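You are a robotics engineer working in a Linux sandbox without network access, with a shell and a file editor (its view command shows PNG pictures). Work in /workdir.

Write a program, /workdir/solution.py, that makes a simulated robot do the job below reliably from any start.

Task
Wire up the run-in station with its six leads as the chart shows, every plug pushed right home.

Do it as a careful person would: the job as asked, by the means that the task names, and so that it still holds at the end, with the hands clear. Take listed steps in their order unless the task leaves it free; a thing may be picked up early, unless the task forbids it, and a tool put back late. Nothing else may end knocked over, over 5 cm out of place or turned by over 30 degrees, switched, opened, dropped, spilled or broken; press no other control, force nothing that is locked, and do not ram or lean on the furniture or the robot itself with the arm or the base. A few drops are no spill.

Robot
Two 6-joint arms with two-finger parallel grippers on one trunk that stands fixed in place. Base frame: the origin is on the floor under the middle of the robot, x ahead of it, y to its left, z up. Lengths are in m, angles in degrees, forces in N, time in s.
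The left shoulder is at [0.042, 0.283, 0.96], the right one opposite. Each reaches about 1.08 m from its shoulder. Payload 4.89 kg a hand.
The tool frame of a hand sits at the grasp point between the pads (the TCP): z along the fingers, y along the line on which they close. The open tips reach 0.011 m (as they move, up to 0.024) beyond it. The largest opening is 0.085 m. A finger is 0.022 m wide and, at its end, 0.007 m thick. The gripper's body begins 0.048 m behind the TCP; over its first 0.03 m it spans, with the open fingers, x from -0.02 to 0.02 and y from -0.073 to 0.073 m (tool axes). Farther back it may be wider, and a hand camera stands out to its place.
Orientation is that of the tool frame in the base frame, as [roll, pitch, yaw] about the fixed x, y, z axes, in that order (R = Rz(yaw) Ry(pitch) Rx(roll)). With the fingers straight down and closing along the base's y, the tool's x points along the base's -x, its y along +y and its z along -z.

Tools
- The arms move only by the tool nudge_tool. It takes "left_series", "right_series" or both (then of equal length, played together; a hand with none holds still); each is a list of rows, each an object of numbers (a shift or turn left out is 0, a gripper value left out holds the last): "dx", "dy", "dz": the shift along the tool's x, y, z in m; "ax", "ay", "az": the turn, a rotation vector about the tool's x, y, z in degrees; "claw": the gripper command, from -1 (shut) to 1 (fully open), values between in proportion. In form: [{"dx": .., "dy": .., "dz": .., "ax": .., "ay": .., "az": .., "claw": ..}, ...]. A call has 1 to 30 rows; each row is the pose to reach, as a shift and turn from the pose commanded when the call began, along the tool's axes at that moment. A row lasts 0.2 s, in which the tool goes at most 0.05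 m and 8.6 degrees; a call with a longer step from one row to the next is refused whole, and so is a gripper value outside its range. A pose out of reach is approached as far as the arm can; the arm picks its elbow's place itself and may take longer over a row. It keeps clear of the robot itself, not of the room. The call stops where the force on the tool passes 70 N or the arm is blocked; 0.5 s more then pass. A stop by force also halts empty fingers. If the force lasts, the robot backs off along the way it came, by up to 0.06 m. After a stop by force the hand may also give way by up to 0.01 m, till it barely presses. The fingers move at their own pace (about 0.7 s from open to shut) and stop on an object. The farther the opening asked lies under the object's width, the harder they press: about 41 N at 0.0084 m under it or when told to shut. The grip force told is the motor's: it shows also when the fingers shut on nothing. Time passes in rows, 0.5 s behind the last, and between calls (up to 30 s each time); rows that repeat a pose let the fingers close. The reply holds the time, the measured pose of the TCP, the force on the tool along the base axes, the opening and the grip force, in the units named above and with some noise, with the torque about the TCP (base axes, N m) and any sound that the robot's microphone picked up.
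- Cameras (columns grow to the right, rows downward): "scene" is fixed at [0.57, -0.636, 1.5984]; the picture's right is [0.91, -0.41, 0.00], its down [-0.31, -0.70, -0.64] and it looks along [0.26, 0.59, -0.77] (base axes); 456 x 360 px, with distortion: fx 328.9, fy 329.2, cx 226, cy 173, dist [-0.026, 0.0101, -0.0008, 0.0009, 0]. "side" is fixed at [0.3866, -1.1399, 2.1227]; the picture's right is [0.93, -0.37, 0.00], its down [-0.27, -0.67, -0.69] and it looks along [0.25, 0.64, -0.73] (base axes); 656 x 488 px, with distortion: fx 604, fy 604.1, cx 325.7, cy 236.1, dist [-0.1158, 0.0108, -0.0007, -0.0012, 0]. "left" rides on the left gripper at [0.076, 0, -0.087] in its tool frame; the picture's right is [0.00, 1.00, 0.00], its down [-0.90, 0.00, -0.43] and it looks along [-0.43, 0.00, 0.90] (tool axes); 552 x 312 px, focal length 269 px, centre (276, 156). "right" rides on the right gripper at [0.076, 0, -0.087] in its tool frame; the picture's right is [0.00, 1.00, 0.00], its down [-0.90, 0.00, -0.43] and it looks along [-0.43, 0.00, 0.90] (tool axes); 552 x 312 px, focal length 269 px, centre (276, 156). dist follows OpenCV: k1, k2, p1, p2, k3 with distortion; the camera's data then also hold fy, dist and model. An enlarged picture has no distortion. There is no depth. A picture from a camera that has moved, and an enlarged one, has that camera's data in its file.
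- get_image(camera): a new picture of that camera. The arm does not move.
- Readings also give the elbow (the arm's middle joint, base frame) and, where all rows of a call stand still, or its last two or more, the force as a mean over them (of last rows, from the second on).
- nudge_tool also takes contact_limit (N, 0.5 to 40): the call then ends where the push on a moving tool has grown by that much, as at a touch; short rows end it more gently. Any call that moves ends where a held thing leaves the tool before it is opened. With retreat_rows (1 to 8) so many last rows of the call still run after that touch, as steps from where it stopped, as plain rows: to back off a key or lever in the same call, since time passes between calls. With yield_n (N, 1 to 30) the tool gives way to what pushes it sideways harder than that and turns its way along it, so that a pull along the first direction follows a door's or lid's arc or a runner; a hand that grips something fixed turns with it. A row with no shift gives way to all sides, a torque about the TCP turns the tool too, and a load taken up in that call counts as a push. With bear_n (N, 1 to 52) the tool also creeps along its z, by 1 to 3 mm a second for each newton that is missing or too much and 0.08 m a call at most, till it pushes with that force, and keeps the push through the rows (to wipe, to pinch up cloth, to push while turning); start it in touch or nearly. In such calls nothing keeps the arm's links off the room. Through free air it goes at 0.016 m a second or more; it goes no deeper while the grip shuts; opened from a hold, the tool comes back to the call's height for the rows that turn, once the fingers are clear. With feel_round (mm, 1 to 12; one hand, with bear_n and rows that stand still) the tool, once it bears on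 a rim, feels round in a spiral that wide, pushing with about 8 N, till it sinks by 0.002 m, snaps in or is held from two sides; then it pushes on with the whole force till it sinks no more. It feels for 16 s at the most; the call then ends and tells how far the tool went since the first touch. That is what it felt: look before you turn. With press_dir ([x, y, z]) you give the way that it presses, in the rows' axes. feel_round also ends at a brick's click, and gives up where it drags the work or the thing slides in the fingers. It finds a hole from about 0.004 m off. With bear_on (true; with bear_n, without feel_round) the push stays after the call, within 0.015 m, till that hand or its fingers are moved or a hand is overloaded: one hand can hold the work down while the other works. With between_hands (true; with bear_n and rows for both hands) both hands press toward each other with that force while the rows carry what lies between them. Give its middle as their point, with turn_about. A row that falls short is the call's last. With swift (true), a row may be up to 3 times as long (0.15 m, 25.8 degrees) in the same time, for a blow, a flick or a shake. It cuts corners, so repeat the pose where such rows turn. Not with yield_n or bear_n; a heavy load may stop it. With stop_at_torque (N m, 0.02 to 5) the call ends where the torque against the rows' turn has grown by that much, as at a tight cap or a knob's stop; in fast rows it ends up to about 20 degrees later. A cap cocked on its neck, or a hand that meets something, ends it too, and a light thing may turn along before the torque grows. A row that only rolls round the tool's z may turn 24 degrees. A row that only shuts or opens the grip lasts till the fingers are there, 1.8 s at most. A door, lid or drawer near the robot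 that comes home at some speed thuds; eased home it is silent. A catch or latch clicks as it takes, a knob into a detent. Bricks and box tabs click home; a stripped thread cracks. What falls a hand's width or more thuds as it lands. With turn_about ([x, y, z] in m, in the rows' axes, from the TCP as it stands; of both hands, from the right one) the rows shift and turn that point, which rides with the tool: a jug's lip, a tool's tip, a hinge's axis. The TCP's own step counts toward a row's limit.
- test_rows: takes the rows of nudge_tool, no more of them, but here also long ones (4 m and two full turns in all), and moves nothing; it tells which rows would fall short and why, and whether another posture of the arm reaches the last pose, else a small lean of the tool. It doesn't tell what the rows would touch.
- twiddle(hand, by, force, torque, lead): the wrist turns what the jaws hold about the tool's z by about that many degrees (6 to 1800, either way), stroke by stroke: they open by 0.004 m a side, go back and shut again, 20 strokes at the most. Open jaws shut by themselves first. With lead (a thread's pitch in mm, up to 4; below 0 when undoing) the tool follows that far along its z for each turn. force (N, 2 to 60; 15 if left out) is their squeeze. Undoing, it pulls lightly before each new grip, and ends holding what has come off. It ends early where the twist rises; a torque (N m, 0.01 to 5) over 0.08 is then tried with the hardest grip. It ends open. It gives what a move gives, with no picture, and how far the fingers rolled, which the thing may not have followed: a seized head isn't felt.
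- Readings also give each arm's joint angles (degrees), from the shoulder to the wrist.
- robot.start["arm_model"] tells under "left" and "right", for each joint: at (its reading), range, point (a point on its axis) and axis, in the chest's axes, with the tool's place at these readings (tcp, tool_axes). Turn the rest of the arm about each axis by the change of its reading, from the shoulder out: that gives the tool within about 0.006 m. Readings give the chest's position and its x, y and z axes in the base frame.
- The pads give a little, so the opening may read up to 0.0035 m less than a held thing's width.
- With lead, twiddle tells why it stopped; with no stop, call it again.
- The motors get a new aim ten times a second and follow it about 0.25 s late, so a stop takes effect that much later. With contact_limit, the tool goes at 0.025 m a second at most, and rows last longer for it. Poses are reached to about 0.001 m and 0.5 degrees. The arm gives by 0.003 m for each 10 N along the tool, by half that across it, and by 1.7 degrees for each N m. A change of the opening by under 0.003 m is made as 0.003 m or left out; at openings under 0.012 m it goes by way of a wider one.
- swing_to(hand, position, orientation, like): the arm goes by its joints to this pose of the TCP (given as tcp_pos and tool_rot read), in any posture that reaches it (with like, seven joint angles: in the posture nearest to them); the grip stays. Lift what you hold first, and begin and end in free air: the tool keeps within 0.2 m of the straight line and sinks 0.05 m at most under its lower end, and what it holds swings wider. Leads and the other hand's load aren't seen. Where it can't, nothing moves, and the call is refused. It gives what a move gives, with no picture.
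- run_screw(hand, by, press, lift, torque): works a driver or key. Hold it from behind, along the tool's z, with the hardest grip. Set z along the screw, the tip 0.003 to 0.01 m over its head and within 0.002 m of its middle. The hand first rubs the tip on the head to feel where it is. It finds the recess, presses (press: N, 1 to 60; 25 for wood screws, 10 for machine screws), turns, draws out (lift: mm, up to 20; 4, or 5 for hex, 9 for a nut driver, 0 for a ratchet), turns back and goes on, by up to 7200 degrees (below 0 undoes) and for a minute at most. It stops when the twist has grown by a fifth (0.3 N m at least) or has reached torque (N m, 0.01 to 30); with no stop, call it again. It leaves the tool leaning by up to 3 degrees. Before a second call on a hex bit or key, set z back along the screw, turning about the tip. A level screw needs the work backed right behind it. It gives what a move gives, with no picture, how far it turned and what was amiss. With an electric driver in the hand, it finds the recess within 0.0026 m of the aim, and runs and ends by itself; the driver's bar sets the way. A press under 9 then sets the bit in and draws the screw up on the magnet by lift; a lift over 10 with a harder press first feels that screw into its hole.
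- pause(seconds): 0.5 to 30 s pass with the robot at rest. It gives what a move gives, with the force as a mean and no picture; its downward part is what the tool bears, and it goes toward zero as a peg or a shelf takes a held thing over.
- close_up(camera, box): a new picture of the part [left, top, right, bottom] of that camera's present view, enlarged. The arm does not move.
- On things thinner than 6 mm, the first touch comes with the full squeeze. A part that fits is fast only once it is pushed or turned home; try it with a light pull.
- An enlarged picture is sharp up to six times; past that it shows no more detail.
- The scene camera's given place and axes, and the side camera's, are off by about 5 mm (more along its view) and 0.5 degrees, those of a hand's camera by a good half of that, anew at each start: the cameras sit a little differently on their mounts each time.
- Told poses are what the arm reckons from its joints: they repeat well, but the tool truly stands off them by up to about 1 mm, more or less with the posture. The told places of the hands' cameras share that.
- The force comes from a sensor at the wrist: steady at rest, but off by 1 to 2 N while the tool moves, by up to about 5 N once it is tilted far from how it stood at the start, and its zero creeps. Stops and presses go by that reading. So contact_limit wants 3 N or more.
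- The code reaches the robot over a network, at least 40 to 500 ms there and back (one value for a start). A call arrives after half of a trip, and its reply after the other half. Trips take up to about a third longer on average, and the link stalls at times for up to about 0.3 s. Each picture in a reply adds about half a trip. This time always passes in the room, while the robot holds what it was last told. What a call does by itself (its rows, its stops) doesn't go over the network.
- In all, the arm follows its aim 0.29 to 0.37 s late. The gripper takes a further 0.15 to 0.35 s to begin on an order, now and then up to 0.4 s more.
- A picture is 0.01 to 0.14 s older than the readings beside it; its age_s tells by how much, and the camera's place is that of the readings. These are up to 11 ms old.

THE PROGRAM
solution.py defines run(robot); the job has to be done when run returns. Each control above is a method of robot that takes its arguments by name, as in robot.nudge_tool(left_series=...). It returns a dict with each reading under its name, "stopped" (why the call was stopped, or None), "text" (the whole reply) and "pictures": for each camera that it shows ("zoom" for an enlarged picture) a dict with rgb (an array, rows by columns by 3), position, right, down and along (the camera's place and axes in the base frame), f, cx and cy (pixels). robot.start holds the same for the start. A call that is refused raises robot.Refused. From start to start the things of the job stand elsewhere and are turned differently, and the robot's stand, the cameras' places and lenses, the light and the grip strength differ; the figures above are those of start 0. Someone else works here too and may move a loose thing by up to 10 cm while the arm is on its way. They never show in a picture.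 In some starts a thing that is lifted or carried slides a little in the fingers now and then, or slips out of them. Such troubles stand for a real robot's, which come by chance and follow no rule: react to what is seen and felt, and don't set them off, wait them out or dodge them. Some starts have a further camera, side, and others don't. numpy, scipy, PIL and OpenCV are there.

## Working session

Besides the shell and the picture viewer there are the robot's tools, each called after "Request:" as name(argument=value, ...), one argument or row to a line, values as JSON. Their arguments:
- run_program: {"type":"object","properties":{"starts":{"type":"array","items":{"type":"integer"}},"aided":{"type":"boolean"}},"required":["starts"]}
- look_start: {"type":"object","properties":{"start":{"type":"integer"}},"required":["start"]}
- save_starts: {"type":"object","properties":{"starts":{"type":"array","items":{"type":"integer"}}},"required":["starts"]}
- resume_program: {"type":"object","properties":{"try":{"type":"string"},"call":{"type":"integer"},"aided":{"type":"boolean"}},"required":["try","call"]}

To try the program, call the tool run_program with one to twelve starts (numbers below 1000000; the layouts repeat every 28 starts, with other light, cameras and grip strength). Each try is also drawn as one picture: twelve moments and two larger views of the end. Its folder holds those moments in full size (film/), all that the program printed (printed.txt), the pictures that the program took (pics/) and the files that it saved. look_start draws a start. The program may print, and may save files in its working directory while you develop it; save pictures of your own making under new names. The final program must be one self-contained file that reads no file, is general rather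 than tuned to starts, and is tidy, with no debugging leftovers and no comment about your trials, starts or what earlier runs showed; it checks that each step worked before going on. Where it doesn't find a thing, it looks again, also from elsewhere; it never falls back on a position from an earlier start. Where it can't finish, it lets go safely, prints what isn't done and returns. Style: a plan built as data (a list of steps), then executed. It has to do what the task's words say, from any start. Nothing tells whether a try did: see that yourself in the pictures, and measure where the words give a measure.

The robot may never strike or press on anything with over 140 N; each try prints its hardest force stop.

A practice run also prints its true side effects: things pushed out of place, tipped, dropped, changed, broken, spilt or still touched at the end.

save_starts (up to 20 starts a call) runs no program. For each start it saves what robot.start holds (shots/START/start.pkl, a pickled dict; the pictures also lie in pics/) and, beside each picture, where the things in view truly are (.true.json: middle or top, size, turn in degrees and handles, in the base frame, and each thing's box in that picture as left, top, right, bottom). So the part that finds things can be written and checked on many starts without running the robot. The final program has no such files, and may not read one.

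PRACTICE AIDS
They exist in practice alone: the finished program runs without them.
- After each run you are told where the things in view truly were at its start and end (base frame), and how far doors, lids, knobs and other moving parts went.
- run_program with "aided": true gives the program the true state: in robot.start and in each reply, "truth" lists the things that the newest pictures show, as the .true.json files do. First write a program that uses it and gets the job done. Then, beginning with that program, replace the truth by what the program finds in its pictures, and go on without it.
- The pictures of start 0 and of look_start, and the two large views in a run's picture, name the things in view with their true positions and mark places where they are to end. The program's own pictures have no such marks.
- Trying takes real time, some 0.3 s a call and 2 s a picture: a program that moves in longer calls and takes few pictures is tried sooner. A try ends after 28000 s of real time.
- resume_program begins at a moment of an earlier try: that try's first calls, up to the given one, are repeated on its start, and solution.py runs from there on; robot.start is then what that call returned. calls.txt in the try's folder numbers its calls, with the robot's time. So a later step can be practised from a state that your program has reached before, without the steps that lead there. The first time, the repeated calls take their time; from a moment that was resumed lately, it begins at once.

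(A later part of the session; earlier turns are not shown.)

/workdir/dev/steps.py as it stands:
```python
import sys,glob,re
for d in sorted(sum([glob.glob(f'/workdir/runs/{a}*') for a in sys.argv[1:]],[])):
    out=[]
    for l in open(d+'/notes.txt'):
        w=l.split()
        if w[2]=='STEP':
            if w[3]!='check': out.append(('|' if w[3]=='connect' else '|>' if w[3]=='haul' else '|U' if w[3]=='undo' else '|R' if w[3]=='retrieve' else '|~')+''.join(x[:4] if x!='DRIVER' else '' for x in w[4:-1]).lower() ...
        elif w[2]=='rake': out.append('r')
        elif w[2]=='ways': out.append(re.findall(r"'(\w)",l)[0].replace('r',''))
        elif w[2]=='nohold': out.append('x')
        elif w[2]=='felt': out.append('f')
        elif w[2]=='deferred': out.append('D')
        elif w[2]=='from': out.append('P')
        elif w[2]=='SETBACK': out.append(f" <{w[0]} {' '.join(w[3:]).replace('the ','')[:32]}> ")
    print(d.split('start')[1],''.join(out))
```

```bash
cd /workdir; cat src/6_leads.py src/8_plan.py
```

```text
# ----------------------------------------------------------- looking for plugs

# Stances of the camera: yaw, tilt, elevation, distance.
OVERHEAD = [(0, -8, 82, 0.43), (0, 0, 75, 0.42), (0, 10, 65, 0.42), (0, 20, 55, 0.42)]
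NEARBY = [(yaw, tilt, elevation, distance)
          for yaw, tilt, elevation in ((55, 0, 68), (40, 10, 62), (20, 15, 58), (0, 15, 55),
                                       (-20, 15, 58), (-40, 10, 62), (-55, 0, 68))
          for distance in (0.24, 0.29)]
# Sweeps for loose plugs, tried in turn: the height they lie at, stances, x and the y of each picture.
SWEEPS = [(0.0, OVERHEAD, -0.12, (0.45, 0.15, -0.15, -0.45)),
          (0.0, OVERHEAD[2:], -0.12, (0.52, 0.27, 0.0, -0.27, -0.52)),
          (UNIT_HEIGHT, OVERHEAD, 0.05, (0.3, 0.0, -0.3))]
LIKELY = 0.33           # the least score that counts as a plug
SURE = 0.55             # and the score that ends the search for it


def vacant(cell, lead):
    """The sockets that a lead still has to be plugged into, from left to right."""
    return sorted((s for s in SOCKETS if s.lead == lead and s not in cell.plugged), key=lambda s: -s.y)


def is_over_unit(plug):
    x, y = plug.pose[:2, 3]
    return any(-0.01 < x < min(unit.depth + 0.01, 0.14) and abs(y - unit.y) < unit.width / 2 + 0.012
               for unit in UNITS.values())


def points_off_table(plug):
    """Whether a lead that ran straight on from its plug would hang well over the table's edge."""
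    return within_table(*transform(levelled(plug.pose), [-LEAD_LENGTH, 0, 0])[:2]) < -0.2


def leftness(plug):
    """Grows as a plug lies farther left, and as it points that way."""
    return plug.pose[1, 3] + 0.25 * plug.pose[1, 0]


def sweep(cell, leads, support, stances, x, places):
    """Take a row of pictures. Returns the plugs of some leads that show in them: (score, Plug)."""
    sightings = []
    for y in sorted(places, reverse=cell.both[1].parked):
        view = cell.look([x, y, support], stances, 1.4)
        if view is None:
            continue
        for lead in leads:
            for score, plug in spot_plugs(view, lead, cell.plugged, support, [x, y], (0.54, 0.30)):
                score -= 0.3 * abs(plug.pose[1, 3] - y) + 0.15 * cell.tried(lead, "look", plug.pose, 0.02)
                if support == 0:
                    sightings.append((score - 0.3 * (within_table(*plug.pose[:2, 3]) < 0.015), plug))
                elif is_over_unit(plug) and not on_edge(plug):
                    sightings.append((score - 0.2 * (lead in PLAIN), plug))
    return sightings


def survey(cell):
    """Look for the loose plugs and allot them to the vacant sockets, a lead's left one to its left socket."""
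    def best(lead, least):
        plugs = []
        for score, plug in sorted(sightings, key=lambda sighting: -sighting[0]):
            if plug.lead == lead and score > least and all(apart(plug.pose, p.pose) > 0.03 for p in plugs):
                plugs.append(plug)
        return sorted(plugs[:len(vacant(cell, lead))], key=leftness, reverse=True)

    sightings, cell.wing = [], 0
    for pictures in SWEEPS:
        wanted = [lead for lead in SHAPES if len(best(lead, SURE)) < len(vacant(cell, lead))]
        if wanted:
            sightings += sweep(cell, wanted, *pictures)
    cell.loose = {}
    for lead in SHAPES:
        plugs, sockets = best(lead, LIKELY), vacant(cell, lead)
        note('survey', lead, [np.r_[p.pose[:3, 3] * 1e3, angles(p.pose)[0]].round().astype(int).tolist() for p in plugs])
        if len(plugs) == 1:
            sockets.sort(key=lambda socket: abs(socket.y - leftness(plugs[0])))
        cell.loose.update(zip(sockets, plugs))


def settle_on(views, plug):
    """Fit a roughly known plug to some views, however it may have rolled. Returns it and the misfit."""
    fits = []
    for roll in (0,) if SHAPES[plug.lead].round else (0, 90, 45, -45):
        start = laid(plug.lead, plug.pose[:3, 3], angles(plug.pose)[0], roll, support_of(plug))
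        fitted, misfit = fit_plug(views, start, (0.004, 0.004, 0.003, 0.1 if SHAPES[plug.lead].round else 8, 5, 10))
        fits.append((fitted, misfit + (0.015 if roll else 0)))
    return min(fits, key=lambda fit: fit[1])


def examine(cell, socket):
    """Look at a socket's plug from two sides. Returns it as it lies now, and the views."""
    plug, views, seen = cell.loose[socket], [], False
    for side in (1, -1, 1):
        place = plug.pose[:3, 3]
        if len(views) == 2 and (views[0].shows(place, 45) or not seen):
            break
        view = cell.look(place, [(side * yaw, *rest) for yaw, *rest in NEARBY], 2)
        if view is None:
            cell.failures.append((plug.lead, "look", plug.pose))
            raise Setback(f"the {plug.lead} plug is out of sight")
        views = views[-1:] + [view]
        found = spot_plugs(view, plug.lead, cell.plugged, support_of(plug), place, (0.14, 0.14))
        if found and found[0][0] > LIKELY:
            plug, seen = found[0][1], True
    fitted, misfit = settle_on(views, plug)
    note('examined', plug.lead, fitted.pose[:3, 3] * 1e3, angles(fitted.pose), seen, round(misfit, 2))
    lettering = support_of(fitted) and plug.lead in PLAIN and (misfit > 0.25 or on_edge(fitted))
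    if not seen or misfit > 0.36 or lettering or (support_of(fitted) and not is_over_unit(fitted)):
        cell.failures.append((plug.lead, "look", plug.pose))
        raise Setback(f"the {plug.lead} plug is no longer where it was")
    swung = fitted.pose[:3, 0] @ cell.loose[socket].pose[:3, 0] < 0.9
    if swung and points_off_table(fitted) and partner(socket) not in cell.plugged:
        raise Setback(f"the {plug.lead} lead may have slid over the table's edge")
    cell.loose[socket] = fitted
    return fitted, views


def look_over(cell, plug):
    """A view from above of the table about a plug."""
    view = cell.look([-0.12, np.clip(plug.pose[1, 3], -0.45, 0.45), 0], OVERHEAD, 1.4)
    if view is None:
        raise Setback(f"the {plug.lead} plug is out of sight")
    return view


def crowding(views, plug, pose, half_length, widths, heights, among=SHAPES):
    """How many square mm of a strip on either side of a pose's x axis other leads run through."""
    along, across = np.arange(-half_length, half_length, 1.5 * MM), np.arange(*widths, 1.5 * MM)
    grid = np.stack(np.meshgrid(along, np.r_[across, -across], 0, indexing="ij"), -1).reshape(-1, 1, 3)
    points = transform(pose, grid) * [1, 1, 0] + np.outer(np.add(heights, support_of(plug)), [0, 0, 1])
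    leads = [lead for lead in among if lead != plug.lead and not (support_of(plug) and lead in PLAIN)]
    shown = np.ones((len(leads),) + points.shape[:2])
    for view in views:
        pixels = view.project(points)
        metal = painted(view, [transform(plug.pose, plug_parts(plug.lead)[2])], 3)
        blind = sample(metal | (unit_mask(view) & (support_of(plug) == 0)), pixels)
        for layer, lead in zip(shown, leads):
            np.minimum(layer, sample(lead_maps(view)[lead], pixels) * ~blind, out=layer)
    return 2.25 * np.sum((shown > 0.5).any((0, 2)))


def covering(views, plug, among=SHAPES):
    """How many square mm of a plug other leads lie over."""
    shape = SHAPES[plug.lead]
    heights = [shape.height + CABLE / 2, 0.02]
    return crowding(views, plug, levelled(plug.pose), 0.024, (0, shape.width / 2), heights, among)


def trace_cable(view, plug, plugged):
    """Follow a plug's cable over the table. Returns a pose every 5 mm, with x toward the plug."""
    sheet = level_sheet([-0.12, plug.pose[1, 3], CABLE / 2], (0.7, 0.36), MM)
    image = blur(view.flatten(sheet, loose_map(view, plug.lead, plugged)), 1.2)
    place = transform(plug.pose, [-SHAPES[plug.lead].length / 2 - RELIEF, 0, 0]) * [1, 1, 0] + [0, 0, CABLE / 2]
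    heading, bends, poses = angles(plug.pose)[0], np.arange(-40, 41, 4), []
    while len(poses) < 70:
        rays = np.array([-turn(heading + bend)[:, 0] for bend in bends])
        ahead = place + rays[:, None] * np.arange(3, 24)[:, None] * MM
        scores = sample(image, sheet.pixel(ahead)).mean(1) - 0.002 * np.abs(bends)
        if scores.max() < 0.15:
            break
        heading += bends[scores.argmax()]
        place = place + 5 * MM * rays[scores.argmax()]
        poses.append(frame(place, turn(heading)))
    return poses


def leash(cell, socket):
    """Where the other end of a plug's lead is (x, y), and how far from there the plug may be carried."""
    place = cell.loose[socket].pose[:2, 3]
    other = partner(socket)
    if other in cell.plugged:
        return mouth(other)[:2], max(SPAN, np.linalg.norm(place - mouth(other)[:2]))
    end = cell.loose.get(other, cell.loose[socket]).pose[:2, 3]
    return end, max(SPAN, np.linalg.norm(place - end) + 0.04)


def free_places(cell, socket, view):
    """Places on the table to lay a plug down at, near it and clear of the leads; the best first.

    Places come late at which the plug would spring forward again (back along its cable), the lead would
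    loop and roll it over (near its other end), or the cable would bow out over the table's edge.
    """
    plug = cell.loose[socket]
    sheet = level_sheet([-0.13, plug.pose[1, 3], CABLE], (0.5, 0.34), 2 * MM)
    afar = np.linalg.norm(sheet.points()[..., :2] - plug.pose[:2, 3], axis=-1) > 0.1
    taken = np.any([(view.flatten(sheet, loose_map(view, lead, cell.plugged)) > 0.45) & (afar | (lead != plug.lead))
                    for lead in SHAPES], 0)
    room = cv2.distanceTransform(np.uint8(~taken), cv2.DIST_L2, 3) * 2
    side = SHAPES[plug.lead].width / 2 + 0.010
    outline = np.array(list(product(np.linspace(-0.028, 0.024, 14), np.linspace(-side, side, 9), [0])))
    middles = np.array(list(product(np.arange(-0.21, -0.075, 0.005),
                                    np.clip(plug.pose[1, 3], -0.43, 0.43) + np.arange(-0.16, 0.161, 0.01),
                                    [SHAPES[plug.lead].height / 2])))
    shifts = middles[:, :2] - plug.pose[:2, 3]
    way = np.linalg.norm(shifts, axis=1)
    end, span = leash(cell, socket)
    known = cell.plugged | set(cell.loose)
    stretch = np.linalg.norm(middles[:, :2] - end, axis=1)
    heading = pointing(socket) * np.clip((pointing(socket) * angles(plug.pose)[0] + 90) % 360 - 90, 0, 100)
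    effort = (100 * np.maximum(way, 0.06 - way) + 400 * np.maximum(0, -shifts @ turn(heading)[:2, 0])
              + 1000 * np.maximum(0, stretch - span) + 150 * np.maximum(0, 0.3 - stretch) * (partner(socket) in known)
              + 150 * np.maximum(0, -0.18 - middles[:, 0]))
    for lead, kind, pose in cell.failures:
        if (lead, kind) == (plug.lead, "lay"):
            effort += 12 * (np.linalg.norm(middles[:, :2] - pose[:2, 3], axis=1) < 0.025)
    places = []
    for yaw in {90, *(max(0, abs(heading) - swing) for swing in (0, 25, 50))}:
        rotation = turn(pointing(socket) * yaw)
        free = sample(room, sheet.pixel(middles[:, None] + outline @ rotation.T))
        overhang = np.maximum(0, TABLE_EDGE + 0.06 - middles[:, 0] + BOW * rotation[0, 0])
        costs = (effort + 60 * (free < 2).mean(1) + 2 * np.maximum(0, 10 - free.min(1)) + 0.2 * abs(yaw - abs(heading))
                 + overhang * (200 if partner(socket) in cell.plugged else 600))
        places += [(cost, frame(middle, rotation)) for cost, middle in zip(costs, middles)]
    return [pose for _, pose in sorted(places, key=lambda place: place[0])]


def standing_out(cell, socket):
    """How far the plug stands out of its seat in a socket; None if it is not there."""
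    for yaw in (0, 30, -30):
        plug = Plug(socket.lead, seated(socket))
        view = cell.look(plug.pose[:3, 3], [(yaw, 0, 74, 0.22), (yaw, 10, 66, 0.24), (yaw, 20, 56, 0.26)], 3)
        if view is None:
            continue
        plug, misfit = fit_plug([view], plug, (0.006, 0.0007, 0.0002, 0.1, 0.5, 1), "seated")
        note('standing out', socket.name, (plug.pose[:3, 3] - seated(socket)[:3, 3]) * 1e3, round(misfit, 2))
        if misfit < 0.35:
            return seated(socket)[0, 3] - plug.pose[0, 3]
    return None


# -------------------------------------------------------------------- the plan

Step = namedtuple("Step", "action socket")
ROUNDS = 40
SEARCHES = 3            # rounds that may go by with nothing found to do
LANES = (-0.18, -0.135, -0.09)
CLEAN = 12              # square mm of other leads that may show where the fingers go


def hemmed_in(cell, plug):
    """Whether a plug lies where the fingers cannot come down about it."""
    return support_of(plug) > 0 or not way_down_is_free(cell, plugging_pose(plug, 10), SHAPES[plug.lead].width + 0.007)


def lies_ready(plug, views, tries):
    """Whether a plug lies flat on its support, with no other lead on it or beside it.

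    The more often the robot has tried to set it free, the more it leaves to the fingers' touch.
    """
    side = SHAPES[plug.lead].width / 2
    beside = crowding(views, plug, pad_place(plug), 0.014, (side, side + PLAY + 0.008), [0.002, 0.01, 0.02])
    over = covering(views, plug)
    lifted = plug.pose[2, 3] - support_of(plug) - girth(plug)[1] / 2
    note('crowding', beside, over, round(lifted * 1e3, 1))
    clean = over <= CLEAN * (1 + tries) and beside <= CLEAN * 4 ** tries
    return clean and abs(roll_of(plug)) < ASKEW and lifted < 0.0025 * (1 + tries)


def lane_places(cell, socket):
    """Places farther out for a lead's outer plug, on a lane of its own; the best first.

    With the plug at the best one, the lead's other end lies on its own side of the driver.
    """
    plug, side = cell.loose[socket], outward(socket)
    taken = [cell.loose[other].pose[0, 3] for other in cell.loose
             if other != socket and outward(other) == side and other in cell.hauled]
    lane = max(LANES, key=lambda x: min([0.03] + [abs(x - other) for other in taken]))
    if side * plug.pose[1, 0] < -0.3:
        return []
    farthest = min(abs(partner(socket).y) + LEAD_LENGTH - 0.005, TABLE_END - 0.072)
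    places = [laid(plug.lead, (lane, side * far), side * 90, 0, 0).pose
              for far in np.arange(farthest, side * plug.pose[1, 3] + 0.04, -0.02)]
    return [place for place in places if cell.able([frame(place[:3, 3] + [0, 0, 0.1], fingers_down(side * 90))])]


def haul(cell, socket):
    """Draw a lead outward by its outer plug, so that it no longer overlaps the leads of the other side."""
    for _ in range(5):
        _, views = examine(cell, socket)
        places = lane_places(cell, socket)
        if not places or set_free(cell, socket, views, places):
            cell.hauled.add(socket)
            return
    raise Setback(f"the {socket.lead} plug stays hemmed in")


def retrieve(cell, socket):
    """Lift a lead that hangs over the table's edge, and lay it out along the table."""
    plug, views = examine(cell, socket)
    cell.wing = -np.sign(plug.pose[1, 3])
    places = [laid(plug.lead, (LANES[-1], cell.wing * far), cell.wing * 90, 0, 0).pose
              for far in np.arange(0.45, 0, -0.02)]
    set_free(cell, socket, views, places, hoist_to)


def draw_out(cell, socket):
    """Get a socket's plug away from the units."""
    for _ in range(6):
        plug, views = examine(cell, socket)
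        if not hemmed_in(cell, plug):
            return
        set_free(cell, socket, views)
    raise Setback(f"the {socket.lead} plug stays hemmed in")


def connect(cell, socket):
    """Take a socket's plug, after setting it free of the other leads if need be, and push it in.

    A plug that lies under a lead whose turn is still to come is left for later, once.
    """
    row = DRIVER_SOCKETS if socket in DRIVER_SOCKETS else UNIT_SOCKETS
    waiting = [other.lead for other in row if other in cell.loose and not cell.tries[other, connect]]
    for _ in range(5):
        plug, views = examine(cell, socket)
        if cell.tries[socket, connect] == 1 and covering(views, plug, waiting) > 5 * CLEAN:
            note('deferred', socket.name, covering(views, plug, waiting))
            return
        grip = plugging_grip(cell, plug, socket)
        if grip and lies_ready(plug, views, sum(cell.tries[socket, kind] for kind in ("body", "relief", "cable"))):
            held = pick_up(grip, plug)
            if held is not None:
                insert(cell, grip.hand, held, socket)
                if len(cell.plugged) == len(SOCKETS):
                    cell.doubtful |= cell.plugged
                return
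        set_free(cell, socket, views)
    raise Setback(f"the {socket.lead} plug stays entangled")


def undo(cell, socket):
    """Unplug a lead whose other plug cannot be set free, so that it can be drawn straight and begun afresh."""
    pull_out(cell, socket)
    for owner, action in list(cell.tries):
        if owner in (socket, partner(socket)) and action is not undo:
            del cell.tries[owner, action]


def check(cell, socket):
    """See that a socket's plug is right home, and push it once more if it may not be."""
    out = standing_out(cell, socket)
    while out is not None and (out > FLUSH or socket not in cell.pressed) and cell.tries[socket, "push"] < 3:
        cell.tries[socket, "push"] += 1
        out = standing_out(cell, socket) if push_from_behind(cell, socket, out) else None
        cell.pressed.add(socket)
    cell.doubtful.discard(socket)
    cell.proud.discard(socket)
    if out is None:
        cell.vacate(socket)
    elif out > FLUSH or socket not in cell.pressed:
        cell.proud.add(socket)


def would_cover(socket, other):
    """Whether the lead from one of the driver's sockets runs out past another one of its side, or is that one's."""
    return outward(socket) == outward(other) and outward(socket) * (other.y - socket.y) >= 0


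def in_order(cell, sockets):
    """Sockets in such an order that a lead is not laid over a plug that is still to be taken."""
    left, order = list(sockets), []

    def cost(socket):
        low, high = sorted((socket.y, partner(socket).y))
        reach = min(cell.loose[socket].pose[0, 3], -0.11) - 0.04
        places = [cell.loose[other].pose[:2, 3] for other in left if other != socket]
        buried = sum(1 if x > reach else 0.6 for x, y in places if low - 0.03 < y < high + 0.03)
        nested = abs(socket.y) * (1 if socket in UNIT_SOCKETS else -1)
        other_hand = bool(order) and outward(order[-1]) != outward(socket)
        return buried + nested + 0.3 * other_hand + 1.5 * cell.tries[socket, connect]

    while left:
        order.append(min(left, key=cost))
        left.remove(order[-1])
    return order


def make_plan(cell):
    """List the steps of the first stage that has any due.

    The leads are first drawn apart to their sides, then plugged into the driver, then into the units.
    A lead that was dragged back by another is drawn out again once that one is plugged in.
    """
    def due(action, sockets, most=3):
        return [socket for socket in sockets if cell.tries[socket, action] < most]

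    if cell.doubtful:
        return [Step(check, socket) for socket in sorted(cell.doubtful, key=lambda socket: (outward(socket), socket.y))]
    survey(cell)
    loose = dict(sorted(cell.loose.items(), key=lambda item: (outward(item[0]), item[1].pose[0, 3])))
    short = due(haul, [socket for socket in loose if socket in UNIT_SOCKETS and partner(socket) not in cell.plugged
                       and lane_places(cell, socket)])
    first_ends = [socket for socket in loose if socket in DRIVER_SOCKETS]
    second_ends = [socket for socket in loose if socket in UNIT_SOCKETS and partner(socket) in cell.plugged]
    next_up = due(connect, first_ends) or due(connect, first_ends + second_ends, 6) or list(loose)
    unhindered = [socket for socket in next_up if not any(would_cover(socket, partner(other)) for other in short)]
    hanging = [socket for socket in loose if partner(socket) not in cell.plugged | set(loose)
               and points_off_table(loose[socket])]
    hemmed = [socket for socket in (unhindered if cell.plugged else next_up) if hemmed_in(cell, loose[socket])]
    stuck = [partner(socket) for socket in loose if partner(socket) in cell.plugged and not due(connect, [socket])]
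    stages = [(retrieve, due(retrieve, hanging)),
              (undo, due(undo, stuck, 2)),
              (draw_out, due(draw_out, [socket for socket in loose if support_of(loose[socket]) > 0])),
              (haul, [socket for socket in short if socket not in cell.hauled]),
              (draw_out, due(draw_out, hemmed)),
              (connect, in_order(cell, unhindered)),
              (haul, short)]
    return next(([Step(action, socket) for socket in sockets] for action, sockets in stages if sockets), [])


def execute(cell, steps):
    """Carry out steps till one of them casts doubt on a plug."""
    for step in steps:
        cell.tries[step.socket, step.action] += 1
        cell.wing = outward(step.socket)
        note('STEP', step.action.__name__, step.socket.name, cell.reply['clock'])
        step.action(cell, step.socket)
        if cell.doubtful and step.action is not check:
            return


def attempt(action, *arguments):
    """Do something. Returns whether it went through without a setback."""
    try:
        action(*arguments)
    except Setback as setback:
        note('SETBACK', setback)
        return False
    return True


def do_round(cell):
    """Plan and execute one stage. If nothing is found to do, the next search starts with an open mind."""
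    steps = make_plan(cell)
    if not steps:
        cell.idle += 1
        cell.failures.clear()
    execute(cell, steps)


def run(robot):
    cell = Cell(robot)
    if attempt(locate_station, cell):
        for _ in range(ROUNDS):
            if (len(cell.plugged) == len(SOCKETS) and not cell.doubtful) or cell.idle == SEARCHES:
                break
            if not attempt(do_round, cell):
                for hand in cell.hands:
                    attempt(recover, hand)
    for hand in cell.both:
        attempt(hand.park)
    undone = [socket for socket in SOCKETS if socket not in cell.plugged - cell.doubtful - cell.proud]
    for socket in undone:
        print(f"Not done: the {socket.lead} lead is not home in {socket.name}.")
    if not undone:
        print("All twelve plugs are home.")
```

```bash
cd /workdir; sed -n 1,290p src/7_moves.py
```

```text
# ------------------------------------------------------ taking hold of a lead

# A way to take a lead: the hand, the tool's pose with the fingertips down on the support,
# the opening to come down with, and the roll to give the plug before it is laid down.
Grip = namedtuple("Grip", "hand pose gap roll", defaults=[0.0])

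NOSE = 0.007            # from a plug's front to the pads, when it is held for plugging in
PLAY = 0.0025           # between a plug and each pad, as the fingers come and go
CARRY_HEIGHT = 0.075
TUG = 9                 # the pull at which a lead counts as caught
GIVE = 0.00027          # how far the arm gives, for each newton against the plug
FOLDED = 0.58           # the spare reach from which a leaning hand's wrist comes too near the trunk
ASKEW = 32              # the roll from which a plug has to be laid flat


def reaching(point, rotation, gap, support):
    """The tool pose whose axis runs through a point and whose fingertips are just down on a support."""
    pose = frame(point, rotation)
    return pose @ frame([0, 0, (support - lowest(pose, gap)) / rotation[2, 2]])


def raised(pose, height):
    return shifted(pose, [0, 0, height])


def roll_of(plug):
    return (angles(plug.pose)[2] + 90) % 180 - 90


def way_down_is_free(cell, pose, gap):
    boxes = obstacles(cell.plugged)
    return all(clearance(raised(pose, height), gap, boxes, 0.005) > 0.003 for height in (0.004, 0.025, 0.05, 0.08))


def pad_place(plug):
    """The place on a plug's axis, levelled, at which the pads take it for plugging in."""
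    return levelled(plug.pose) @ frame([SHAPES[plug.lead].length / 2 - NOSE - PAD_WIDTH / 2, 0, 0])


def plugging_pose(plug, tilt):
    gap = SHAPES[plug.lead].width + 2 * PLAY
    return reaching(pad_place(plug)[:3, 3], fingers_down(angles(plug.pose)[0], tilt), gap, support_of(plug))


def plugging_grip(cell, plug, socket):
    """A grip with which a plug can be taken where it lies and pushed into a socket; else None."""
    gap = max(SHAPES[plug.lead].width, girth(plug)[0]) + 2 * PLAY
    for tilt in (10, 5, 15, 20, 25, 30):
        pose = plugging_pose(plug, tilt)
        home = seated(socket) @ inverse(levelled(plug.pose)) @ pose
        hands = cell.able([pose, raised(pose, 0.08), home, raised(home, 0.05), shifted(home, [-0.08, 0, 0.06])])
        if hands and way_down_is_free(cell, pose, gap) and clearance(home, gap, obstacles(cell.plugged), 0.005) > MM:
            return Grip(hands[0], pose, gap)
    return None


def lifting_grip(cell, pose, width, support, roll=0.0):
    """A grip, as upright as may be, about a place on a lead that runs along the pose's x; else None.

    To roll the lead, the hand starts leaning the other way by a third of the roll.
    """
    gap = max(width + 2 * PLAY, 0.015)
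    yaw = (angles(pose)[0] + 90) % 180 - 90
    lean = pose[:3, :3] @ turn(roll=-roll / 3) @ pose[:3, :3].T
    for tilt, about in product((0,) if roll else (0, 10, 20), (0, 180)):
        tool = reaching(pose[:3, 3], lean @ fingers_down(yaw + about, tilt), gap, support)
        hands = cell.able([tool, raised(tool, 0.08)])
        if hands and way_down_is_free(cell, tool, gap):
            return Grip(hands[0], tool, gap, roll)
    return None


def hover(grip, plug):
    """Bring the fingers over a plug and check on it once more. Returns the grip and the plug, corrected."""
    hand = grip.hand
    hand.travel(raised(grip.pose, 0.08), gap=grip.gap, settle=0)
    hand.move(raised(grip.pose, 0.03), stride=0.02, settle=2)
    seen, misfit = fit_plug([hand.picture(plug.pose[:3, 3], 2)], plug, (0.002, 0.003, 0.0003, 0.3, 0.3, 4))
    note('hover', plug.lead, between(plug.pose, seen.pose) * [1e3, 1e3, 1e3, 1, 1, 1], round(misfit, 2))
    if misfit > 0.42 or apart(seen.pose, plug.pose) > 0.006:
        raise Setback(f"the {plug.lead} plug has moved")
    change = levelled(seen.pose) @ inverse(levelled(plug.pose))
    change[2, 3] = 0
    return grip._replace(pose=change @ grip.pose), seen


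def touch_down(hand, pose, height):
    """Lower the hand by way of a height above a pose till it touches. Returns how far above the pose that is."""
    if not hand.move(raised(pose, height), stride=0.005, settle=0, contact_limit=7):
        hand.move(raised(pose, -0.004), stride=0.002, contact_limit=4)
    return hand.pose[2, 3] - pose[2, 3]


def brush_aside(grip):
    """Spread the fingers on the cables they have landed on, to clear the way down."""
    hand, boxes = grip.hand, obstacles(grip.hand.cell.plugged)
    for gap in grip.gap + np.array([0.028, 0.02, 0.012]):
        pose = raised(hand.pose, lowest(hand.pose, grip.gap) - lowest(hand.pose, gap) - MM)
        if clearance(pose, gap, boxes, 0.005) > MM:
            hand.nudge([pose] * 5, gap=gap)
            break
    hand.shift([0, 0, 0.014], stride=0.007, settle=0)
    hand.set_gap(grip.gap)


def come_down(grip, top, highest):
    """Lower the fingers about a lead, from its top. Returns whether they got down to the highest touch that will do."""
    touch, before = touch_down(grip.hand, grip.pose, top), 0.02
    while highest < touch < before - 2 * MM:
        brush_aside(grip)
        note('brushed', round(touch * 1e3, 1))
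        touch, before = touch_down(grip.hand, grip.pose, top), touch
    note('touch', round(touch * 1e3, 1), round(highest * 1e3, 1))
    if touch > highest:
        grip.hand.move(raised(grip.pose, 0.08), stride=0.02, settle=0)
    return touch <= highest


def shut(hand, lead, least, most):
    """Shut the fingers on a lead, just above where they touched; a leaning hand follows its lower finger down.

    Returns whether the opening ends within limits; if not, the hand lets go again.
    """
    gap = hand.gap
    hand.nudge([raised(hand.pose, 0.7 * MM - (gap - least) / 2 * abs(hand.pose[2, 1]))] * 2)
    hand.set_gap(0)
    note('closed', round(hand.gap * 1e3, 1), hand.reading('gripper_force'))
    if least < hand.gap < most:
        hand.holding = lead
        return True
    let_go(hand, (gap - hand.gap) / 2)
    return False


def carry(hand, *goals):
    """Move a held lead through some poses, gently enough to notice if it catches or slips out.

    A lead that has caught is slackened, and is pulled a little harder the next time.
    """
    start, gap, tries = hand.pose, hand.gap, hand.cell.tries
    stopped = hand.move(*goals, stride=0.03, contact_limit=min(TUG + 4 * tries[hand.holding, "tug"], 2 * TUG))
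    if hand.gap < 0.6 * gap:
        raise Setback(f"the {hand.holding} lead slipped out of the fingers")
    if stopped or not hand.is_at(goals[-1]):
        tries[hand.holding, "tug"] += 1
        back = start[:3, 3] - hand.pose[:3, 3]
        hand.shift(back * [1, 1, 0] * 0.04 / max(np.linalg.norm(back), 0.04), stride=0.015, contact_limit=TUG)
        raise Setback(f"the {hand.holding} lead could not be carried all the way")


def carry_to(hand, goal, *onward):
    """Lift a held lead over the others, carry it to above a pose and on through further poses."""
    height = max(CARRY_HEIGHT, lowest(hand.pose, hand.gap) + 0.02)
    carry(hand, raised(hand.pose, height - lowest(hand.pose, hand.gap)))
    carry(hand, *hand.way_to(raised(goal, height - lowest(goal, hand.gap)), 0.03), *onward)


def hoist_to(hand, goal):
    """Lift a held lead till it hangs free, bring it in over the table and pay it out down to above a pose."""
    start, back = hand.pose, np.sign(hand.pose[1, 3] - goal[1, 3])
    for way, tilt in product((0.45, 0.35, 0.25, 0.15), (45, 75)):
        top = frame(goal[:3, 3] + [0, back * way, LEAD_LENGTH + 0.03], turn(pitch=-tilt) @ start[:3, :3])
        brink = shifted(top, [TABLE_EDGE - top[0, 3], 0, 0])
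        poses = course(start, brink, 0.05, 8) + course(top, goal, 0.05, 8) + [top]
        if all(hand.spare(pose) > 0.005 for pose in poses):
            carry(hand, raised(start, 0.08), brink, top)
            hand.cell.call("pause", seconds=3)
            carry(hand, raised(goal, 0.1))
            return
    raise Setback(f"the {hand.holding} lead cannot be lifted far enough")


def let_go(hand, play=PLAY):
    """Open the fingers a little, a leaning hand rising as its lower finger sinks, and draw them clear."""
    gap = max(hand.gap + 2 * play, 0.013)
    hand.nudge([raised(hand.pose, (gap - hand.gap) / 2 * abs(hand.pose[2, 1]))] * 4, gap=gap)
    hand.holding = None
    hand.move(hand.pose @ frame([0, 0, -0.02]), raised(hand.pose @ frame([0, 0, -0.03]), 0.05), stride=0.015, settle=0)


def lay_down(hand, play=PLAY):
    """Lower a held lead on to what lies below it and let go."""
    height = lowest(hand.pose, hand.gap)
    touch_down(hand, raised(hand.pose, -height), min(0.014, height))
    hand.nudge([raised(hand.pose, 0.7 * MM)] * 2)
    let_go(hand, play)


def recover(hand):
    """After a setback: lay down what the hand holds, clear of the units, and lift the hand."""
    if hand.holding:
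        height = lowest(hand.pose, hand.gap)
        if hand.gap > CABLE / 2 and height > 0.016 and not UNIT_HEIGHT - 2 * MM < height < UNIT_HEIGHT + 0.006:
            hand.shift([min(0, -0.09 - hand.pose[0, 3]), 0, 0], stride=0.01, contact_limit=2 * TUG)
            lay_down(hand, 4 * PLAY)
        else:
            let_go(hand)
    if not hand.parked:
        hand.shift([0, 0, max(0, 0.25 - hand.pose[2, 3])], stride=0.02)


# ------------------------------------------------------------ setting plugs free

REPEAT = {"body": 15, "relief": 8, "cable": 15, "rake": 6}       # how much less a way promises each time it has been tried


def raking_pose(cell, place, half_width):
    """Where shut fingers can come down behind a part of a lead near the units, or else on it: (hand, pose)."""
    boxes = obstacles(cell.plugged)
    for tilt, lean, back in product((8, 20, 35, 50), (0, -15, 15, -30, 30), (0, 3 * MM, 6 * MM)):
        pose = reaching([0, place[1], 0], fingers_down(0, tilt, lean), 0, 0)
        x, _, z = transform(pose, hand_surface(0.0)).T
        heel, front = x[z < MM].min(), x[z < UNIT_HEIGHT + 0.004].max()
        pose = shifted(pose, [min(place[0] + half_width + 0.003 - heel, -0.002 - front) - back, 0, 0])
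        way = [pose, raised(pose, 0.012), shifted(pose, [-0.03, 0, 0]), shifted(pose, [-0.06, 0, 0])]
        hands = cell.able(way + [shifted(pose, [-0.04, 0, 0.09])])
        if hands and all(clearance(p, 0, boxes, 0.005) > 0.0015 for p in way):
            return hands[0], pose
    return None


def rake(plug, hand, pose):
    """Draw a plug away from the units with the shut fingers. Returns where it should lie then."""
    top = plug.pose[2, 3] + girth(plug)[1] / 2
    above = raised(pose, top + 0.010)
    hand.travel(shifted(above, [-0.04, 0, 0.06]), gap=0, settle=0)
    blocked = hand.move(shifted(above, [-0.02, 0, 0]), above, stride=0.015, contact_limit=8)
    touch = top + 0.010 if blocked else touch_down(hand, pose, top + 0.006)
    note('rake', plug.lead, round(touch * 1e3, 1), pose[:3, 3] * 1e3)
    if touch > top + 0.006:
        hand.move(shifted(above, [-0.04, 0, 0.01]), stride=0.015)
        raise Setback("something is in the fingers' way")
    stroke = max(0.075 + plug.pose[0, 3], 0.02)
    start = raised(hand.pose, -1.5 * MM if touch > 1.5 * MM else MM)
    hand.move(start, shifted(start, [-stroke - 0.005, 0, 0]), stride=0.003, contact_limit=20)
    hand.move(raised(hand.pose, 0.02), shifted(hand.pose, [-0.02, 0, 0.08]), stride=0.02, settle=0)
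    return plug._replace(pose=shifted(plug.pose, [-stroke, 0, 0]))


def destination(cell, socket, grip, places):
    """The first of some places at which a plug can be laid down with a grip, and the tool's pose there; else None."""
    plug, hand = cell.loose[socket], grip.hand
    held = frame(rotation=turn(roll=grip.roll)) @ inverse(levelled(plug.pose)) @ grip.pose

    def goals():
        for place in places:
            goal = raised(place @ held, -lowest(place @ held, grip.gap))
            cramped = grip.roll and hand.spare(goal) > FOLDED
            if (goal[0, 3] > -0.23 and hand in cell.able([goal, raised(goal, 0.08)]) and not cramped
                    and way_down_is_free(cell, goal, grip.gap)):
                yield place, goal

    choices = list(islice(goals(), 150))
    handy = (choice for choice in choices if plugging_grip(cell, plug._replace(pose=choice[0]), socket))
    return next(handy, None) or min(choices, key=lambda choice: abs(choice[0][1, 3] - socket.y), default=None)


def ways_to_free(cell, plug, views, cable):
    """The ways in which a plug could be moved: (cost, kind, place, grip or stroke)."""
    (width, height), support = girth(plug), support_of(plug)
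    ways = []
    for along in (-0.003, 0.003, -0.010, 0.010, -0.017, 0.017):
        pose = levelled(plug.pose) @ frame([along, 0, 0])
        grip = lifting_grip(cell, pose, width, support)
        if grip:
            top = plug.pose[2, 3] - support + height / 2
            over = crowding(views[:2], plug, pose, 0.013, (0, 0.35 * width), [top + CABLE / 2])
            beside = crowding(views[:2], plug, pose, 0.013, (width / 2, grip.gap / 2 + 0.008), [0.002, 0.01, 0.02])
            ways.append((2 * over + 0.1 * beside + 700 * abs(along), "body", pose, grip))
    for index, pose in list(enumerate(cable))[2::3]:
        grip = lifting_grip(cell, pose, CABLE, 0)
        if grip:
            shown = [view for view in views[:2] if view.shows(pose[:3, 3], 40)] or views[2:]
            beside = crowding(shown, plug, pose, 0.014, (0, grip.gap / 2 + 0.008), [0.002, 0.01, 0.02])
            ways.append((25 + 1.2 * index + beside + abs(roll_of(plug)) / 2, "cable", pose, grip))
    if support == 0 and plug.pose[0, 3] > -0.075:
        shape = SHAPES[plug.lead]
        neck = levelled(plug.pose) @ frame([-shape.length / 2 - 2 * RELIEF, 0, 0])
        far = transform(plug.pose, np.vstack(plug_parts(plug.lead)))[:, 0].max()
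        would_roll = shape.round and far > -0.027
        for cost, pose, half_width in ((100 if would_roll else 45, plug.pose, far - plug.pose[0, 3]), (50, neck, CABLE)):
            stroke = raking_pose(cell, pose[:3, 3], half_width)
            ways += [(cost, "rake", pose, stroke)] if stroke else []
    return ways


def ways_to_flatten(cell, plug, views, tries):
    """The ways in which a plug that lies askew could be rolled flat by its round relief, as for ways_to_free.
```

```bash
cd /workdir; sed -n 290,542p src/7_moves.py; cat dev/hook.py
```

```text
    """The ways in which a plug that lies askew could be rolled flat by its round relief, as for ways_to_free.

    The shorter way round comes first, and if the cable turns the plug back, the other one.
    """
    askew, ways = roll_of(plug), []
    pose = levelled(plug.pose) @ frame([-(SHAPES[plug.lead].length + PAD_WIDTH) / 2 - 1.5 * MM, 0, 0])
    for index, roll in enumerate((-askew, np.sign(askew) * 180 - askew)):
        grip = lifting_grip(cell, pose, 0.008, support_of(plug), np.clip(roll, -84, 84))
        if grip:
            beside = crowding(views[:2], plug, pose, 0.013, (0, grip.gap / 2 + 0.010), [0.002, 0.01, 0.02])
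            ways.append((-45 + beside + covering(views[:2], plug) + 10 * ((index + tries) % 2), "relief", pose, grip))
    return ways


def take_hold(plug, kind, grip):
    """Shut the fingers on a plug's body, relief or cable. Returns whether they hold just that."""
    shape = SHAPES[plug.lead]
    if kind != "body":
        grip.hand.travel(raised(grip.pose, 0.08), gap=grip.gap, settle=0)
        grip.hand.move(raised(grip.pose, 0.03), stride=0.02, settle=0)
        limits = (0.0005, CABLE + 0.002) if kind == "cable" else (0.005, 0.009)
        return come_down(grip, 0.011, 0.002) and shut(grip.hand, plug.lead, *limits)
    height = girth(plug)[1] if abs(roll_of(plug)) > 20 else shape.height
    middle = max(plug.pose[2, 3] - support_of(plug) - 1.5 * MM, height / 2)
    sheer = not shape.round and not 20 < abs(roll_of(plug)) < 70
    return (come_down(grip, middle + height / 2 + 0.007, middle + (height / 2 - 0.003) * sheer)
            and shut(grip.hand, plug.lead, shape.height - 0.003, shape.width + 0.0028))


def set_free(cell, socket, views, places=None, bring=carry_to):
    """Bring a socket's plug to a better place, or to one of some given places, in the most promising way.

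    Returns whether it was carried there; if not, it has been raked away from the units, or the fingers got no hold.
    """
    plug = cell.loose[socket]
    overhead = look_over(cell, plug)
    cable = trace_cable(overhead, plug, cell.plugged) if support_of(plug) == 0 else []
    ways = ways_to_free(cell, plug, views + [overhead], cable)
    if not places and abs(roll_of(plug)) > ASKEW:
        ways += ways_to_flatten(cell, plug, views, cell.tries[socket, "relief"])
    ways = [(cost + REPEAT[kind] * cell.tries[socket, kind] + 25 * cell.tried(plug.lead, kind, place, 0.008),
             kind, place, way) for cost, kind, place, way in ways]
    if not ways:
        cell.failures.append((plug.lead, "look", plug.pose))
        raise Setback(f"the {plug.lead} plug cannot be got at")
    note('ways', [(round(w[0]), w[1].replace('relief', 'neck')) for w in sorted(ways, key=lambda w: w[0])[:5]])
    _, kind, place, way = min(ways, key=lambda way: way[0])
    cell.tries[socket, kind] += kind == "rake" or not places
    cell.failures.append((plug.lead, kind, place))
    if kind == "rake":
        cell.loose[socket] = rake(plug, *way)
        return False
    if kind == "body":
        way, cell.loose[socket] = hover(way, plug)
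    choice = destination(cell, socket, way, places or free_places(cell, socket, overhead))
    if choice is None or not take_hold(cell.loose[socket], kind, way):
        note('nohold', choice is None)
        return False
    place, goal = choice
    note('move aside', plug.lead, plug.pose[:3, 3] * 1e3, place[:3, 3] * 1e3, angles(place)[0].round(), 'roll', round(way.roll))
    cell.failures.append((plug.lead, "lay", place))
    bring(way.hand, goal)
    lay_down(way.hand)
    cell.loose[socket] = plug._replace(pose=place)
    return True


# ------------------------------------------------------------------ plugging in

FLUSH = 0.002           # how far a plug that is home may seem to stand out


def pick_up(grip, plug):
    """Take a plug deep between the pads. Returns its pose in the tool frame, or None if something is in their way."""
    hand, shape = grip.hand, SHAPES[plug.lead]
    grip, plug = hover(grip, plug)
    touch = touch_down(hand, grip.pose, girth(plug)[1] + 0.004)
    note('touch', round(touch * 1e3, 1))
    if touch > 0.002:
        hand.move(raised(grip.pose, 0.08), stride=0.02, settle=0)
        return None
    if not shut(hand, plug.lead, shape.width - MM, shape.width + 0.002):
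        return None
    lying = levelled(plug.pose)
    lying[2, 3] = max(support_of(plug) + shape.height / 2, lying[2, 3] - 2 * MM) + np.clip(touch, -MM, MM)
    held = inverse(hand.pose) @ lying
    return frame(held[:3, 3] * [1, 0, 1], turn(pitch=np.degrees(np.arcsin(held[2, 0])) - 180))


def waiting_pose(held, socket):
    """The tool's pose before a socket at which its camera sees the held plug against the table."""
    height = 0.05
    eye = transform(inverse(held), CAMERA[:3, 3]) - [SHAPES[socket.lead].length / 2 + SHAPES[socket.lead].tip, 0, 0]
    back = SHAPES[socket.lead].tip + 0.012 - height * eye[0] / eye[2]
    return shifted(seated(socket), [-back, 0, height - SOCKET_HEIGHT]) @ inverse(held)


def check_hold(hand, held, socket, poorest):
    """See how a plug lies in the fingers by now, unless the fit is too poor. Returns its pose in the tool frame."""
    shape = SHAPES[socket.lead]
    plug = Plug(socket.lead, hand.pose @ held)
    doubt = (0.002, 0.0005, 0.0008, 0.1 if shape.round else 5, 8, 0.7)
    seen, misfit = fit_plug([hand.picture(plug.pose[:3, 3], 3)], plug, doubt, "held")
    *shift, roll, pitch, _ = between(plug.pose, seen.pose)
    note('in hand', plug.lead, between(plug.pose, seen.pose) * [1e3, 1e3, 1e3, 1, 1, 1], round(misfit, 2), held[:3, 3] * 1e3, round(angles(held)[1], 1))
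    if misfit > 0.5:
        raise Setback(f"the {plug.lead} plug lies badly in the fingers")
    if misfit > poorest:
        return held
    # One view tells shift and pitch only roughly, and the outline leans the pitch one way: small ones are ignored.
    pitch += -2.5 if plug.lead in PLAIN else 2.5
    slid, tipped = np.linalg.norm(shift) > 0.004, not -8 < pitch < 3.5
    return held @ twist(np.r_[np.multiply(shift, slid), roll, pitch * tipped, 0])


def aim(hand, held, socket):
    """Bring a held plug in front of its socket by the hand's camera. Returns the tool's pose for it to be home."""
    tip = SHAPES[socket.lead].tip
    home = seated(socket) @ inverse(held)
    if clearance(home, hand.gap, obstacles(hand.cell.plugged), 0.005) < -MM:
        raise Setback(f"the {socket.lead} plug lies badly in the fingers")
    carry(hand, shifted(home, [-tip - 0.03, 0, 0.012]), shifted(home, [-tip - 0.02, 0, 0]))
    seen = find_socket(hand.picture(mouth(socket), 3), socket, 0.004)
    note('socket', socket.name, None if seen is None else (seen - mouth(socket)) * 1e3)
    return home if seen is None else shifted(home, seen - mouth(socket))


def steady_force(hand):
    hand.nudge([hand.pose] * 2)
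    return hand.force


def relax(hand, zero):
    """Give way till the held plug bears no load."""
    for _ in range(2):
        load = steady_force(hand) - zero
        if np.linalg.norm(load) < 3:
            break
        hand.nudge([shifted(hand.pose, GIVE * load * [1, 0.6, 0.6])] * 2)


def is_held_by_socket(hand):
    """Whether the plug resists a small step to the side."""
    start = hand.pose
    stopped = hand.shift([0, 0.004, 0], stride=0.001, contact_limit=4)
    hand.move(start)
    note('captive', bool(stopped))
    return bool(stopped)


def enter(hand, home, socket, zero):
    """Lead the tip into the socket, feeling for it if it meets the rim. Returns whether it went in."""
    def is_in():
        depth, *across = hand.pose[:3, 3] - home[:3, 3] + [SHAPES[socket.lead].tip, 0, 0]
        if depth > 0.003 and np.linalg.norm(across) < 0.003:
            return True
        relax(hand, zero)
        return is_held_by_socket(hand)

    hand.move(shifted(home, [0.002, 0, 0]), stride=0.0012, contact_limit=12)
    note('entered', round((hand.pose[0, 3] - home[0, 3] + SHAPES[socket.lead].tip) * 1e3, 1), (hand.pose[:3, 3] - home[:3, 3]) * 1e3, hand.cell.snaps)
    if is_in():
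        return True
    hand.nudge([hand.pose] * 2, bear_n=12, feel_round=4, press_dir=hand.pose[0, :3].tolist())
    note('felt', round((hand.pose[0, 3] - home[0, 3] + SHAPES[socket.lead].tip) * 1e3, 1), (hand.pose[:3, 3] - home[:3, 3]) * 1e3, hand.force, hand.cell.snaps)
    return is_in()


def press_home(hand, zero, farthest, snaps):
    """Push straight on, harder if no snap is heard, and after a snap lightly once more."""
    def press(force, stride):
        missing = force - (zero[0] - hand.force[0])
        way = farthest - hand.pose[0, 3] + GIVE * missing
        if missing > 3 and way > 0:
            hand.shift([way, 0, 0], stride=stride, contact_limit=float(min(missing, 40)))
        note('pressed', force, round((farthest - hand.pose[0, 3]) * 1e3, 1), hand.force - zero, hand.cell.snaps - snaps)

    for force, stride in ((26, 0.0012), (46, 0.0025)):
        if hand.cell.snaps == snaps:
            press(force, stride)
    if hand.cell.snaps > snaps:
        press(18, 0.0012)
    relax(hand, zero)


def insert(cell, hand, held, socket):
    """Carry a held plug to its socket, push it home and let go."""
    carry_to(hand, waiting_pose(held, socket), waiting_pose(held, socket))
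    for poorest in (0.25, 0.4, 0.4):
        held = check_hold(hand, held, socket, poorest)
        home = aim(hand, held, socket)
        carry(hand, shifted(home, [-SHAPES[socket.lead].tip - 0.005, 0, 0]))
        zero, snaps = steady_force(hand), cell.snaps
        if enter(hand, home, socket, zero):
            press_home(hand, zero, home[0, 3] + 0.003, snaps)
            note('seated', (inverse(hand.pose) @ seated(socket))[:3, 3] * 1e3, (hand.pose[:3, 3] - home[:3, 3]) * 1e3)
            if cell.snaps > snaps or is_held_by_socket(hand):
                break
        hand.move(shifted(hand.pose, [-0.025, 0, 0]), waiting_pose(held, socket), stride=0.01)
    else:
        raise Setback(f"the {socket.lead} plug did not find {socket.name}")
    cell.plugged.add(socket)
    (cell.pressed if cell.snaps > snaps else cell.doubtful).add(socket)
    let_go(hand)


def reach_for(cell, socket, back, gap, depth):
    """Bring the open fingers down about a socket's axis, with the pads' front this far back from its mouth.

    The fingertips go by depth below the axis. Returns the grip.
    """
    boxes = obstacles(cell.plugged - {socket})
    for tilt in (0, 5, 10, 15, 20):
        pose = reaching(mouth(socket) - [back + PAD_WIDTH / 2, 0, 0], fingers_down(0, tilt), gap, SOCKET_HEIGHT - depth)
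        hands = cell.able([shifted(pose, [0.005, 0, 0]), raised(pose, 0.06)])
        if hands and clearance(shifted(pose, [0.005, 0, 0]), gap, boxes, 0.005) > MM:
            hands[0].travel(raised(pose, 0.06), gap=gap, settle=0)
            if hands[0].move(pose, stride=0.01, contact_limit=6):
                raise Setback("something lies under the fingers")
            return Grip(hands[0], pose, gap)
    raise Setback(f"the plug in {socket.name} cannot be got at")


def push_from_behind(cell, socket, out):
    """Shut the fingers behind a plug that stands out of its socket, and push it home by its shoulders."""
    way = max(out, 0) + 0.003
    hand, pose, *_ = reach_for(cell, socket, SHAPES[socket.lead].length + way, 0.016, 0.005)
    zero = steady_force(hand)
    hand.set_gap(0)
    note('from behind', socket.name, round(hand.gap * 1e3, 1))
    there = hand.gap > CABLE
    if there:
        press_home(hand, zero, pose[0, 3] + way + 0.002, cell.snaps)
    let_go(hand)
    return there


def pull_out(cell, socket):
    """Pull a plug straight out of its socket and lay it on the table."""
    shape = SHAPES[socket.lead]
    plug = cell.loose[socket] = Plug(socket.lead, seated(socket))
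    places = free_places(cell, socket, look_over(cell, plug))
    grip = reach_for(cell, socket, 2 * NOSE, shape.width + 2 * PLAY, shape.height / 2)
    choice = destination(cell, socket, grip, places)
    if choice is None or not shut(grip.hand, socket.lead, shape.width - MM, shape.width + 0.002):
        raise Setback(f"the plug in {socket.name} cannot be got at")
    cell.doubtful.add(socket)
    if grip.hand.shift([-shape.tip - 0.015, 0, 0], stride=0.002, contact_limit=40):
        let_go(grip.hand)
        raise Setback(f"the plug in {socket.name} does not come out")
    cell.vacate(socket)
    carry_to(grip.hand, choice[1])
    lay_down(grip.hand)


# ---- development logging (not part of the final program)
import pickle as _pickle, sys as _sys, time as _time
_LOG = open('views.pkl', 'wb')
_picture = Hand.picture
def _logged(self, point=None, zoom=1.0):
    view = _picture(self, point, zoom)
    f = _sys._getframe(1); names = []
    while f is not None and len(names) < 3: names.append(f.f_code.co_name); f = f.f_back
    truth = [dict(t, pose=inverse(self.station) @ frame(t['centre'], turn(t['yaw'] + 90))) for t in self.cell.reply.get('truth') or [] if 'plug' in t['name']]
    d = dict(view.__dict__, rgb=cv2.imencode('.png', view.rgb)[1], tag='<'.join(names), side=self.side, truth=truth, point=point,
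             station=self.station, mount=self.mount, clock=self.cell.reply['clock'], plugged=[s.name for s in self.cell.plugged], call=_N[0])
    _pickle.dump(d, _LOG); _LOG.flush(); view.index = _N[1]; _N[1] += 1
    return view
Hand.picture = _logged
_N = [0, 0]
_call = Cell.call
_CALLS = open('moves.txt', 'w')
def _counted(self, tool, **a):
    r = _call(self, tool, **a); _N[0] += 1
    if tool not in ('close_up', 'get_image'):
        h = self.both[int('right_series' in a)]; p = h.pose
        f = _sys._getframe(1); names = []
        while f is not None and len(names) < 2:
            if f.f_code.co_name not in ('nudge', 'move', 'shift'): names.append(f.f_code.co_name)
            f = f.f_back
        extra = [l[:90] for l in r['text'].split('\n') if not l.startswith(('left', 'right', 'chest', 'clock'))]
        print(_N[0], r['clock'], h.side[0], '<'.join(names), np.round(p[:3, 3] * 1e3, 1), np.round(angles(p @ inverse(frame(rotation=fingers_down()))), 1), 'F', np.round(h.force, 1), 'g', round(h.gap * 1e3, 1), h.reading('gripper_force'), *extra, file=_CALLS, flush=True)
    return r
Cell.call = _counted
np.set_printoptions(precision=1, suppress=True, linewidth=200)
_NOTES = open('notes.txt', 'w')
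def note(*a): print(_N[0], f'v{_N[1]}', *a, file=_NOTES, flush=True)
_STAT = Counter()
_note = note
def note(*a):
    _note(*a); _STAT[a[0]] += 1
    if a[0] == 'SETBACK': _STAT['why'] = (_STAT['why'] or []) + [str(a[1])[:34]]
_make_plan = make_plan
_CELL = []
def make_plan(cell):
    _CELL[:] = [cell]; _STAT['rounds'] += 1
    if _STAT['SETBACK'] >= 11 or cell.reply['clock'] > 4000 or _STAT['rounds'] > 24: return []
    return _make_plan(cell)
_run = run
def run(robot):
    _run(robot)
    cell = _CELL[0]
    print('t', round(cell.reply['clock']), 'snaps', cell.snaps, {k: _STAT[k] for k in ('rake', 'move aside', 'felt', 'brushed', 'from behind', 'deferred', 'SETBACK') if _STAT[k]})
```

```bash
cd /workdir; python dev/steps.py 034_start199 2>/dev/null || (cd dev; python steps.py 034_start199); grep -n "survey green\|STEP\|green" runs/034_start199/notes.txt | head -90; grep -n "heard" runs/034_start199/moves.txt | grep -v snap | head -20
```

```text
199 |>netwb|>dockbb|>lamprb|>poweunb|>readb|>dockab|powe*bxb|scan*b|out2*D|out2*bcb|>netwb|>dockbb|net*b|out1*bxc|dockb|netw|docka|read|poweun
5:39 v19 survey green [[-125, 233, 5, 128], [-38, -278, 5, -90]]
7:39 v19 STEP haul NETWORK 73.7
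14:60 v23 STEP haul DOCK B 129.8
21:80 v27 STEP haul LAMP 181.5
22:84 v29 examined green [ -38.3 -278.6    6. ] [-88.8  -0.9  -0. ] True 0.08
24:90 v30 rake green -0.7 [ -22.1 -264.3   24.7]
25:96 v32 examined green [ -78.9 -275.5    5.3] [-105.1   -0.6    0. ] True 0.07
27:101 v34 hover green [-0.2 -0.   0.   0.   0.   0.1] 0.07
30:105 v34 move aside green [ -78.9 -275.5    5.3] [ -90.  -575.     5.2] -90.0 roll 0
31:112 v34 STEP haul POWER UNIT 264.6
38:133 v38 STEP haul READER 323.1
45:153 v42 STEP haul DOCK A 380.1
56:200 v58 survey green [[-83, 51, 5, 120], [-89, -469, 5, -97]]
58:200 v58 STEP connect DRIVER POWER 483.2
84:264 v71 STEP connect DRIVER SCAN 624.2
103:310 v80 STEP connect DRIVER OUT 2 737.2
110:341 v94 survey green [[-84, 52, 5, 120], [-89, -469, 5, -97]]
112:341 v94 STEP connect DRIVER OUT 2 801.0
149:463 v122 survey green []
151:463 v122 STEP haul NETWORK 1097.9
158:483 v126 STEP haul DOCK B 1148.4
169:530 v142 survey green []
171:530 v142 STEP connect DRIVER NET 1250.4
190:575 v151 STEP connect DRIVER OUT 1 1354.0
220:665 v175 survey green []
222:665 v175 STEP connect DOCK B 1540.4
235:693 v180 STEP connect NETWORK 1609.6
247:719 v185 STEP connect DOCK A 1670.9
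260:747 v190 STEP connect READER 1737.5
271:770 v195 STEP connect POWER UNIT 1796.8
288:827 v212 survey green []
294:854 v224 survey green []
300:881 v236 survey green []
303:408 985.5 l travel<look [-197.6  -38.4  140.9] [55.1  0.  -0.2] F [-1.5 -0.4 -0.7] g 85.3 0.0 heard: thud
```

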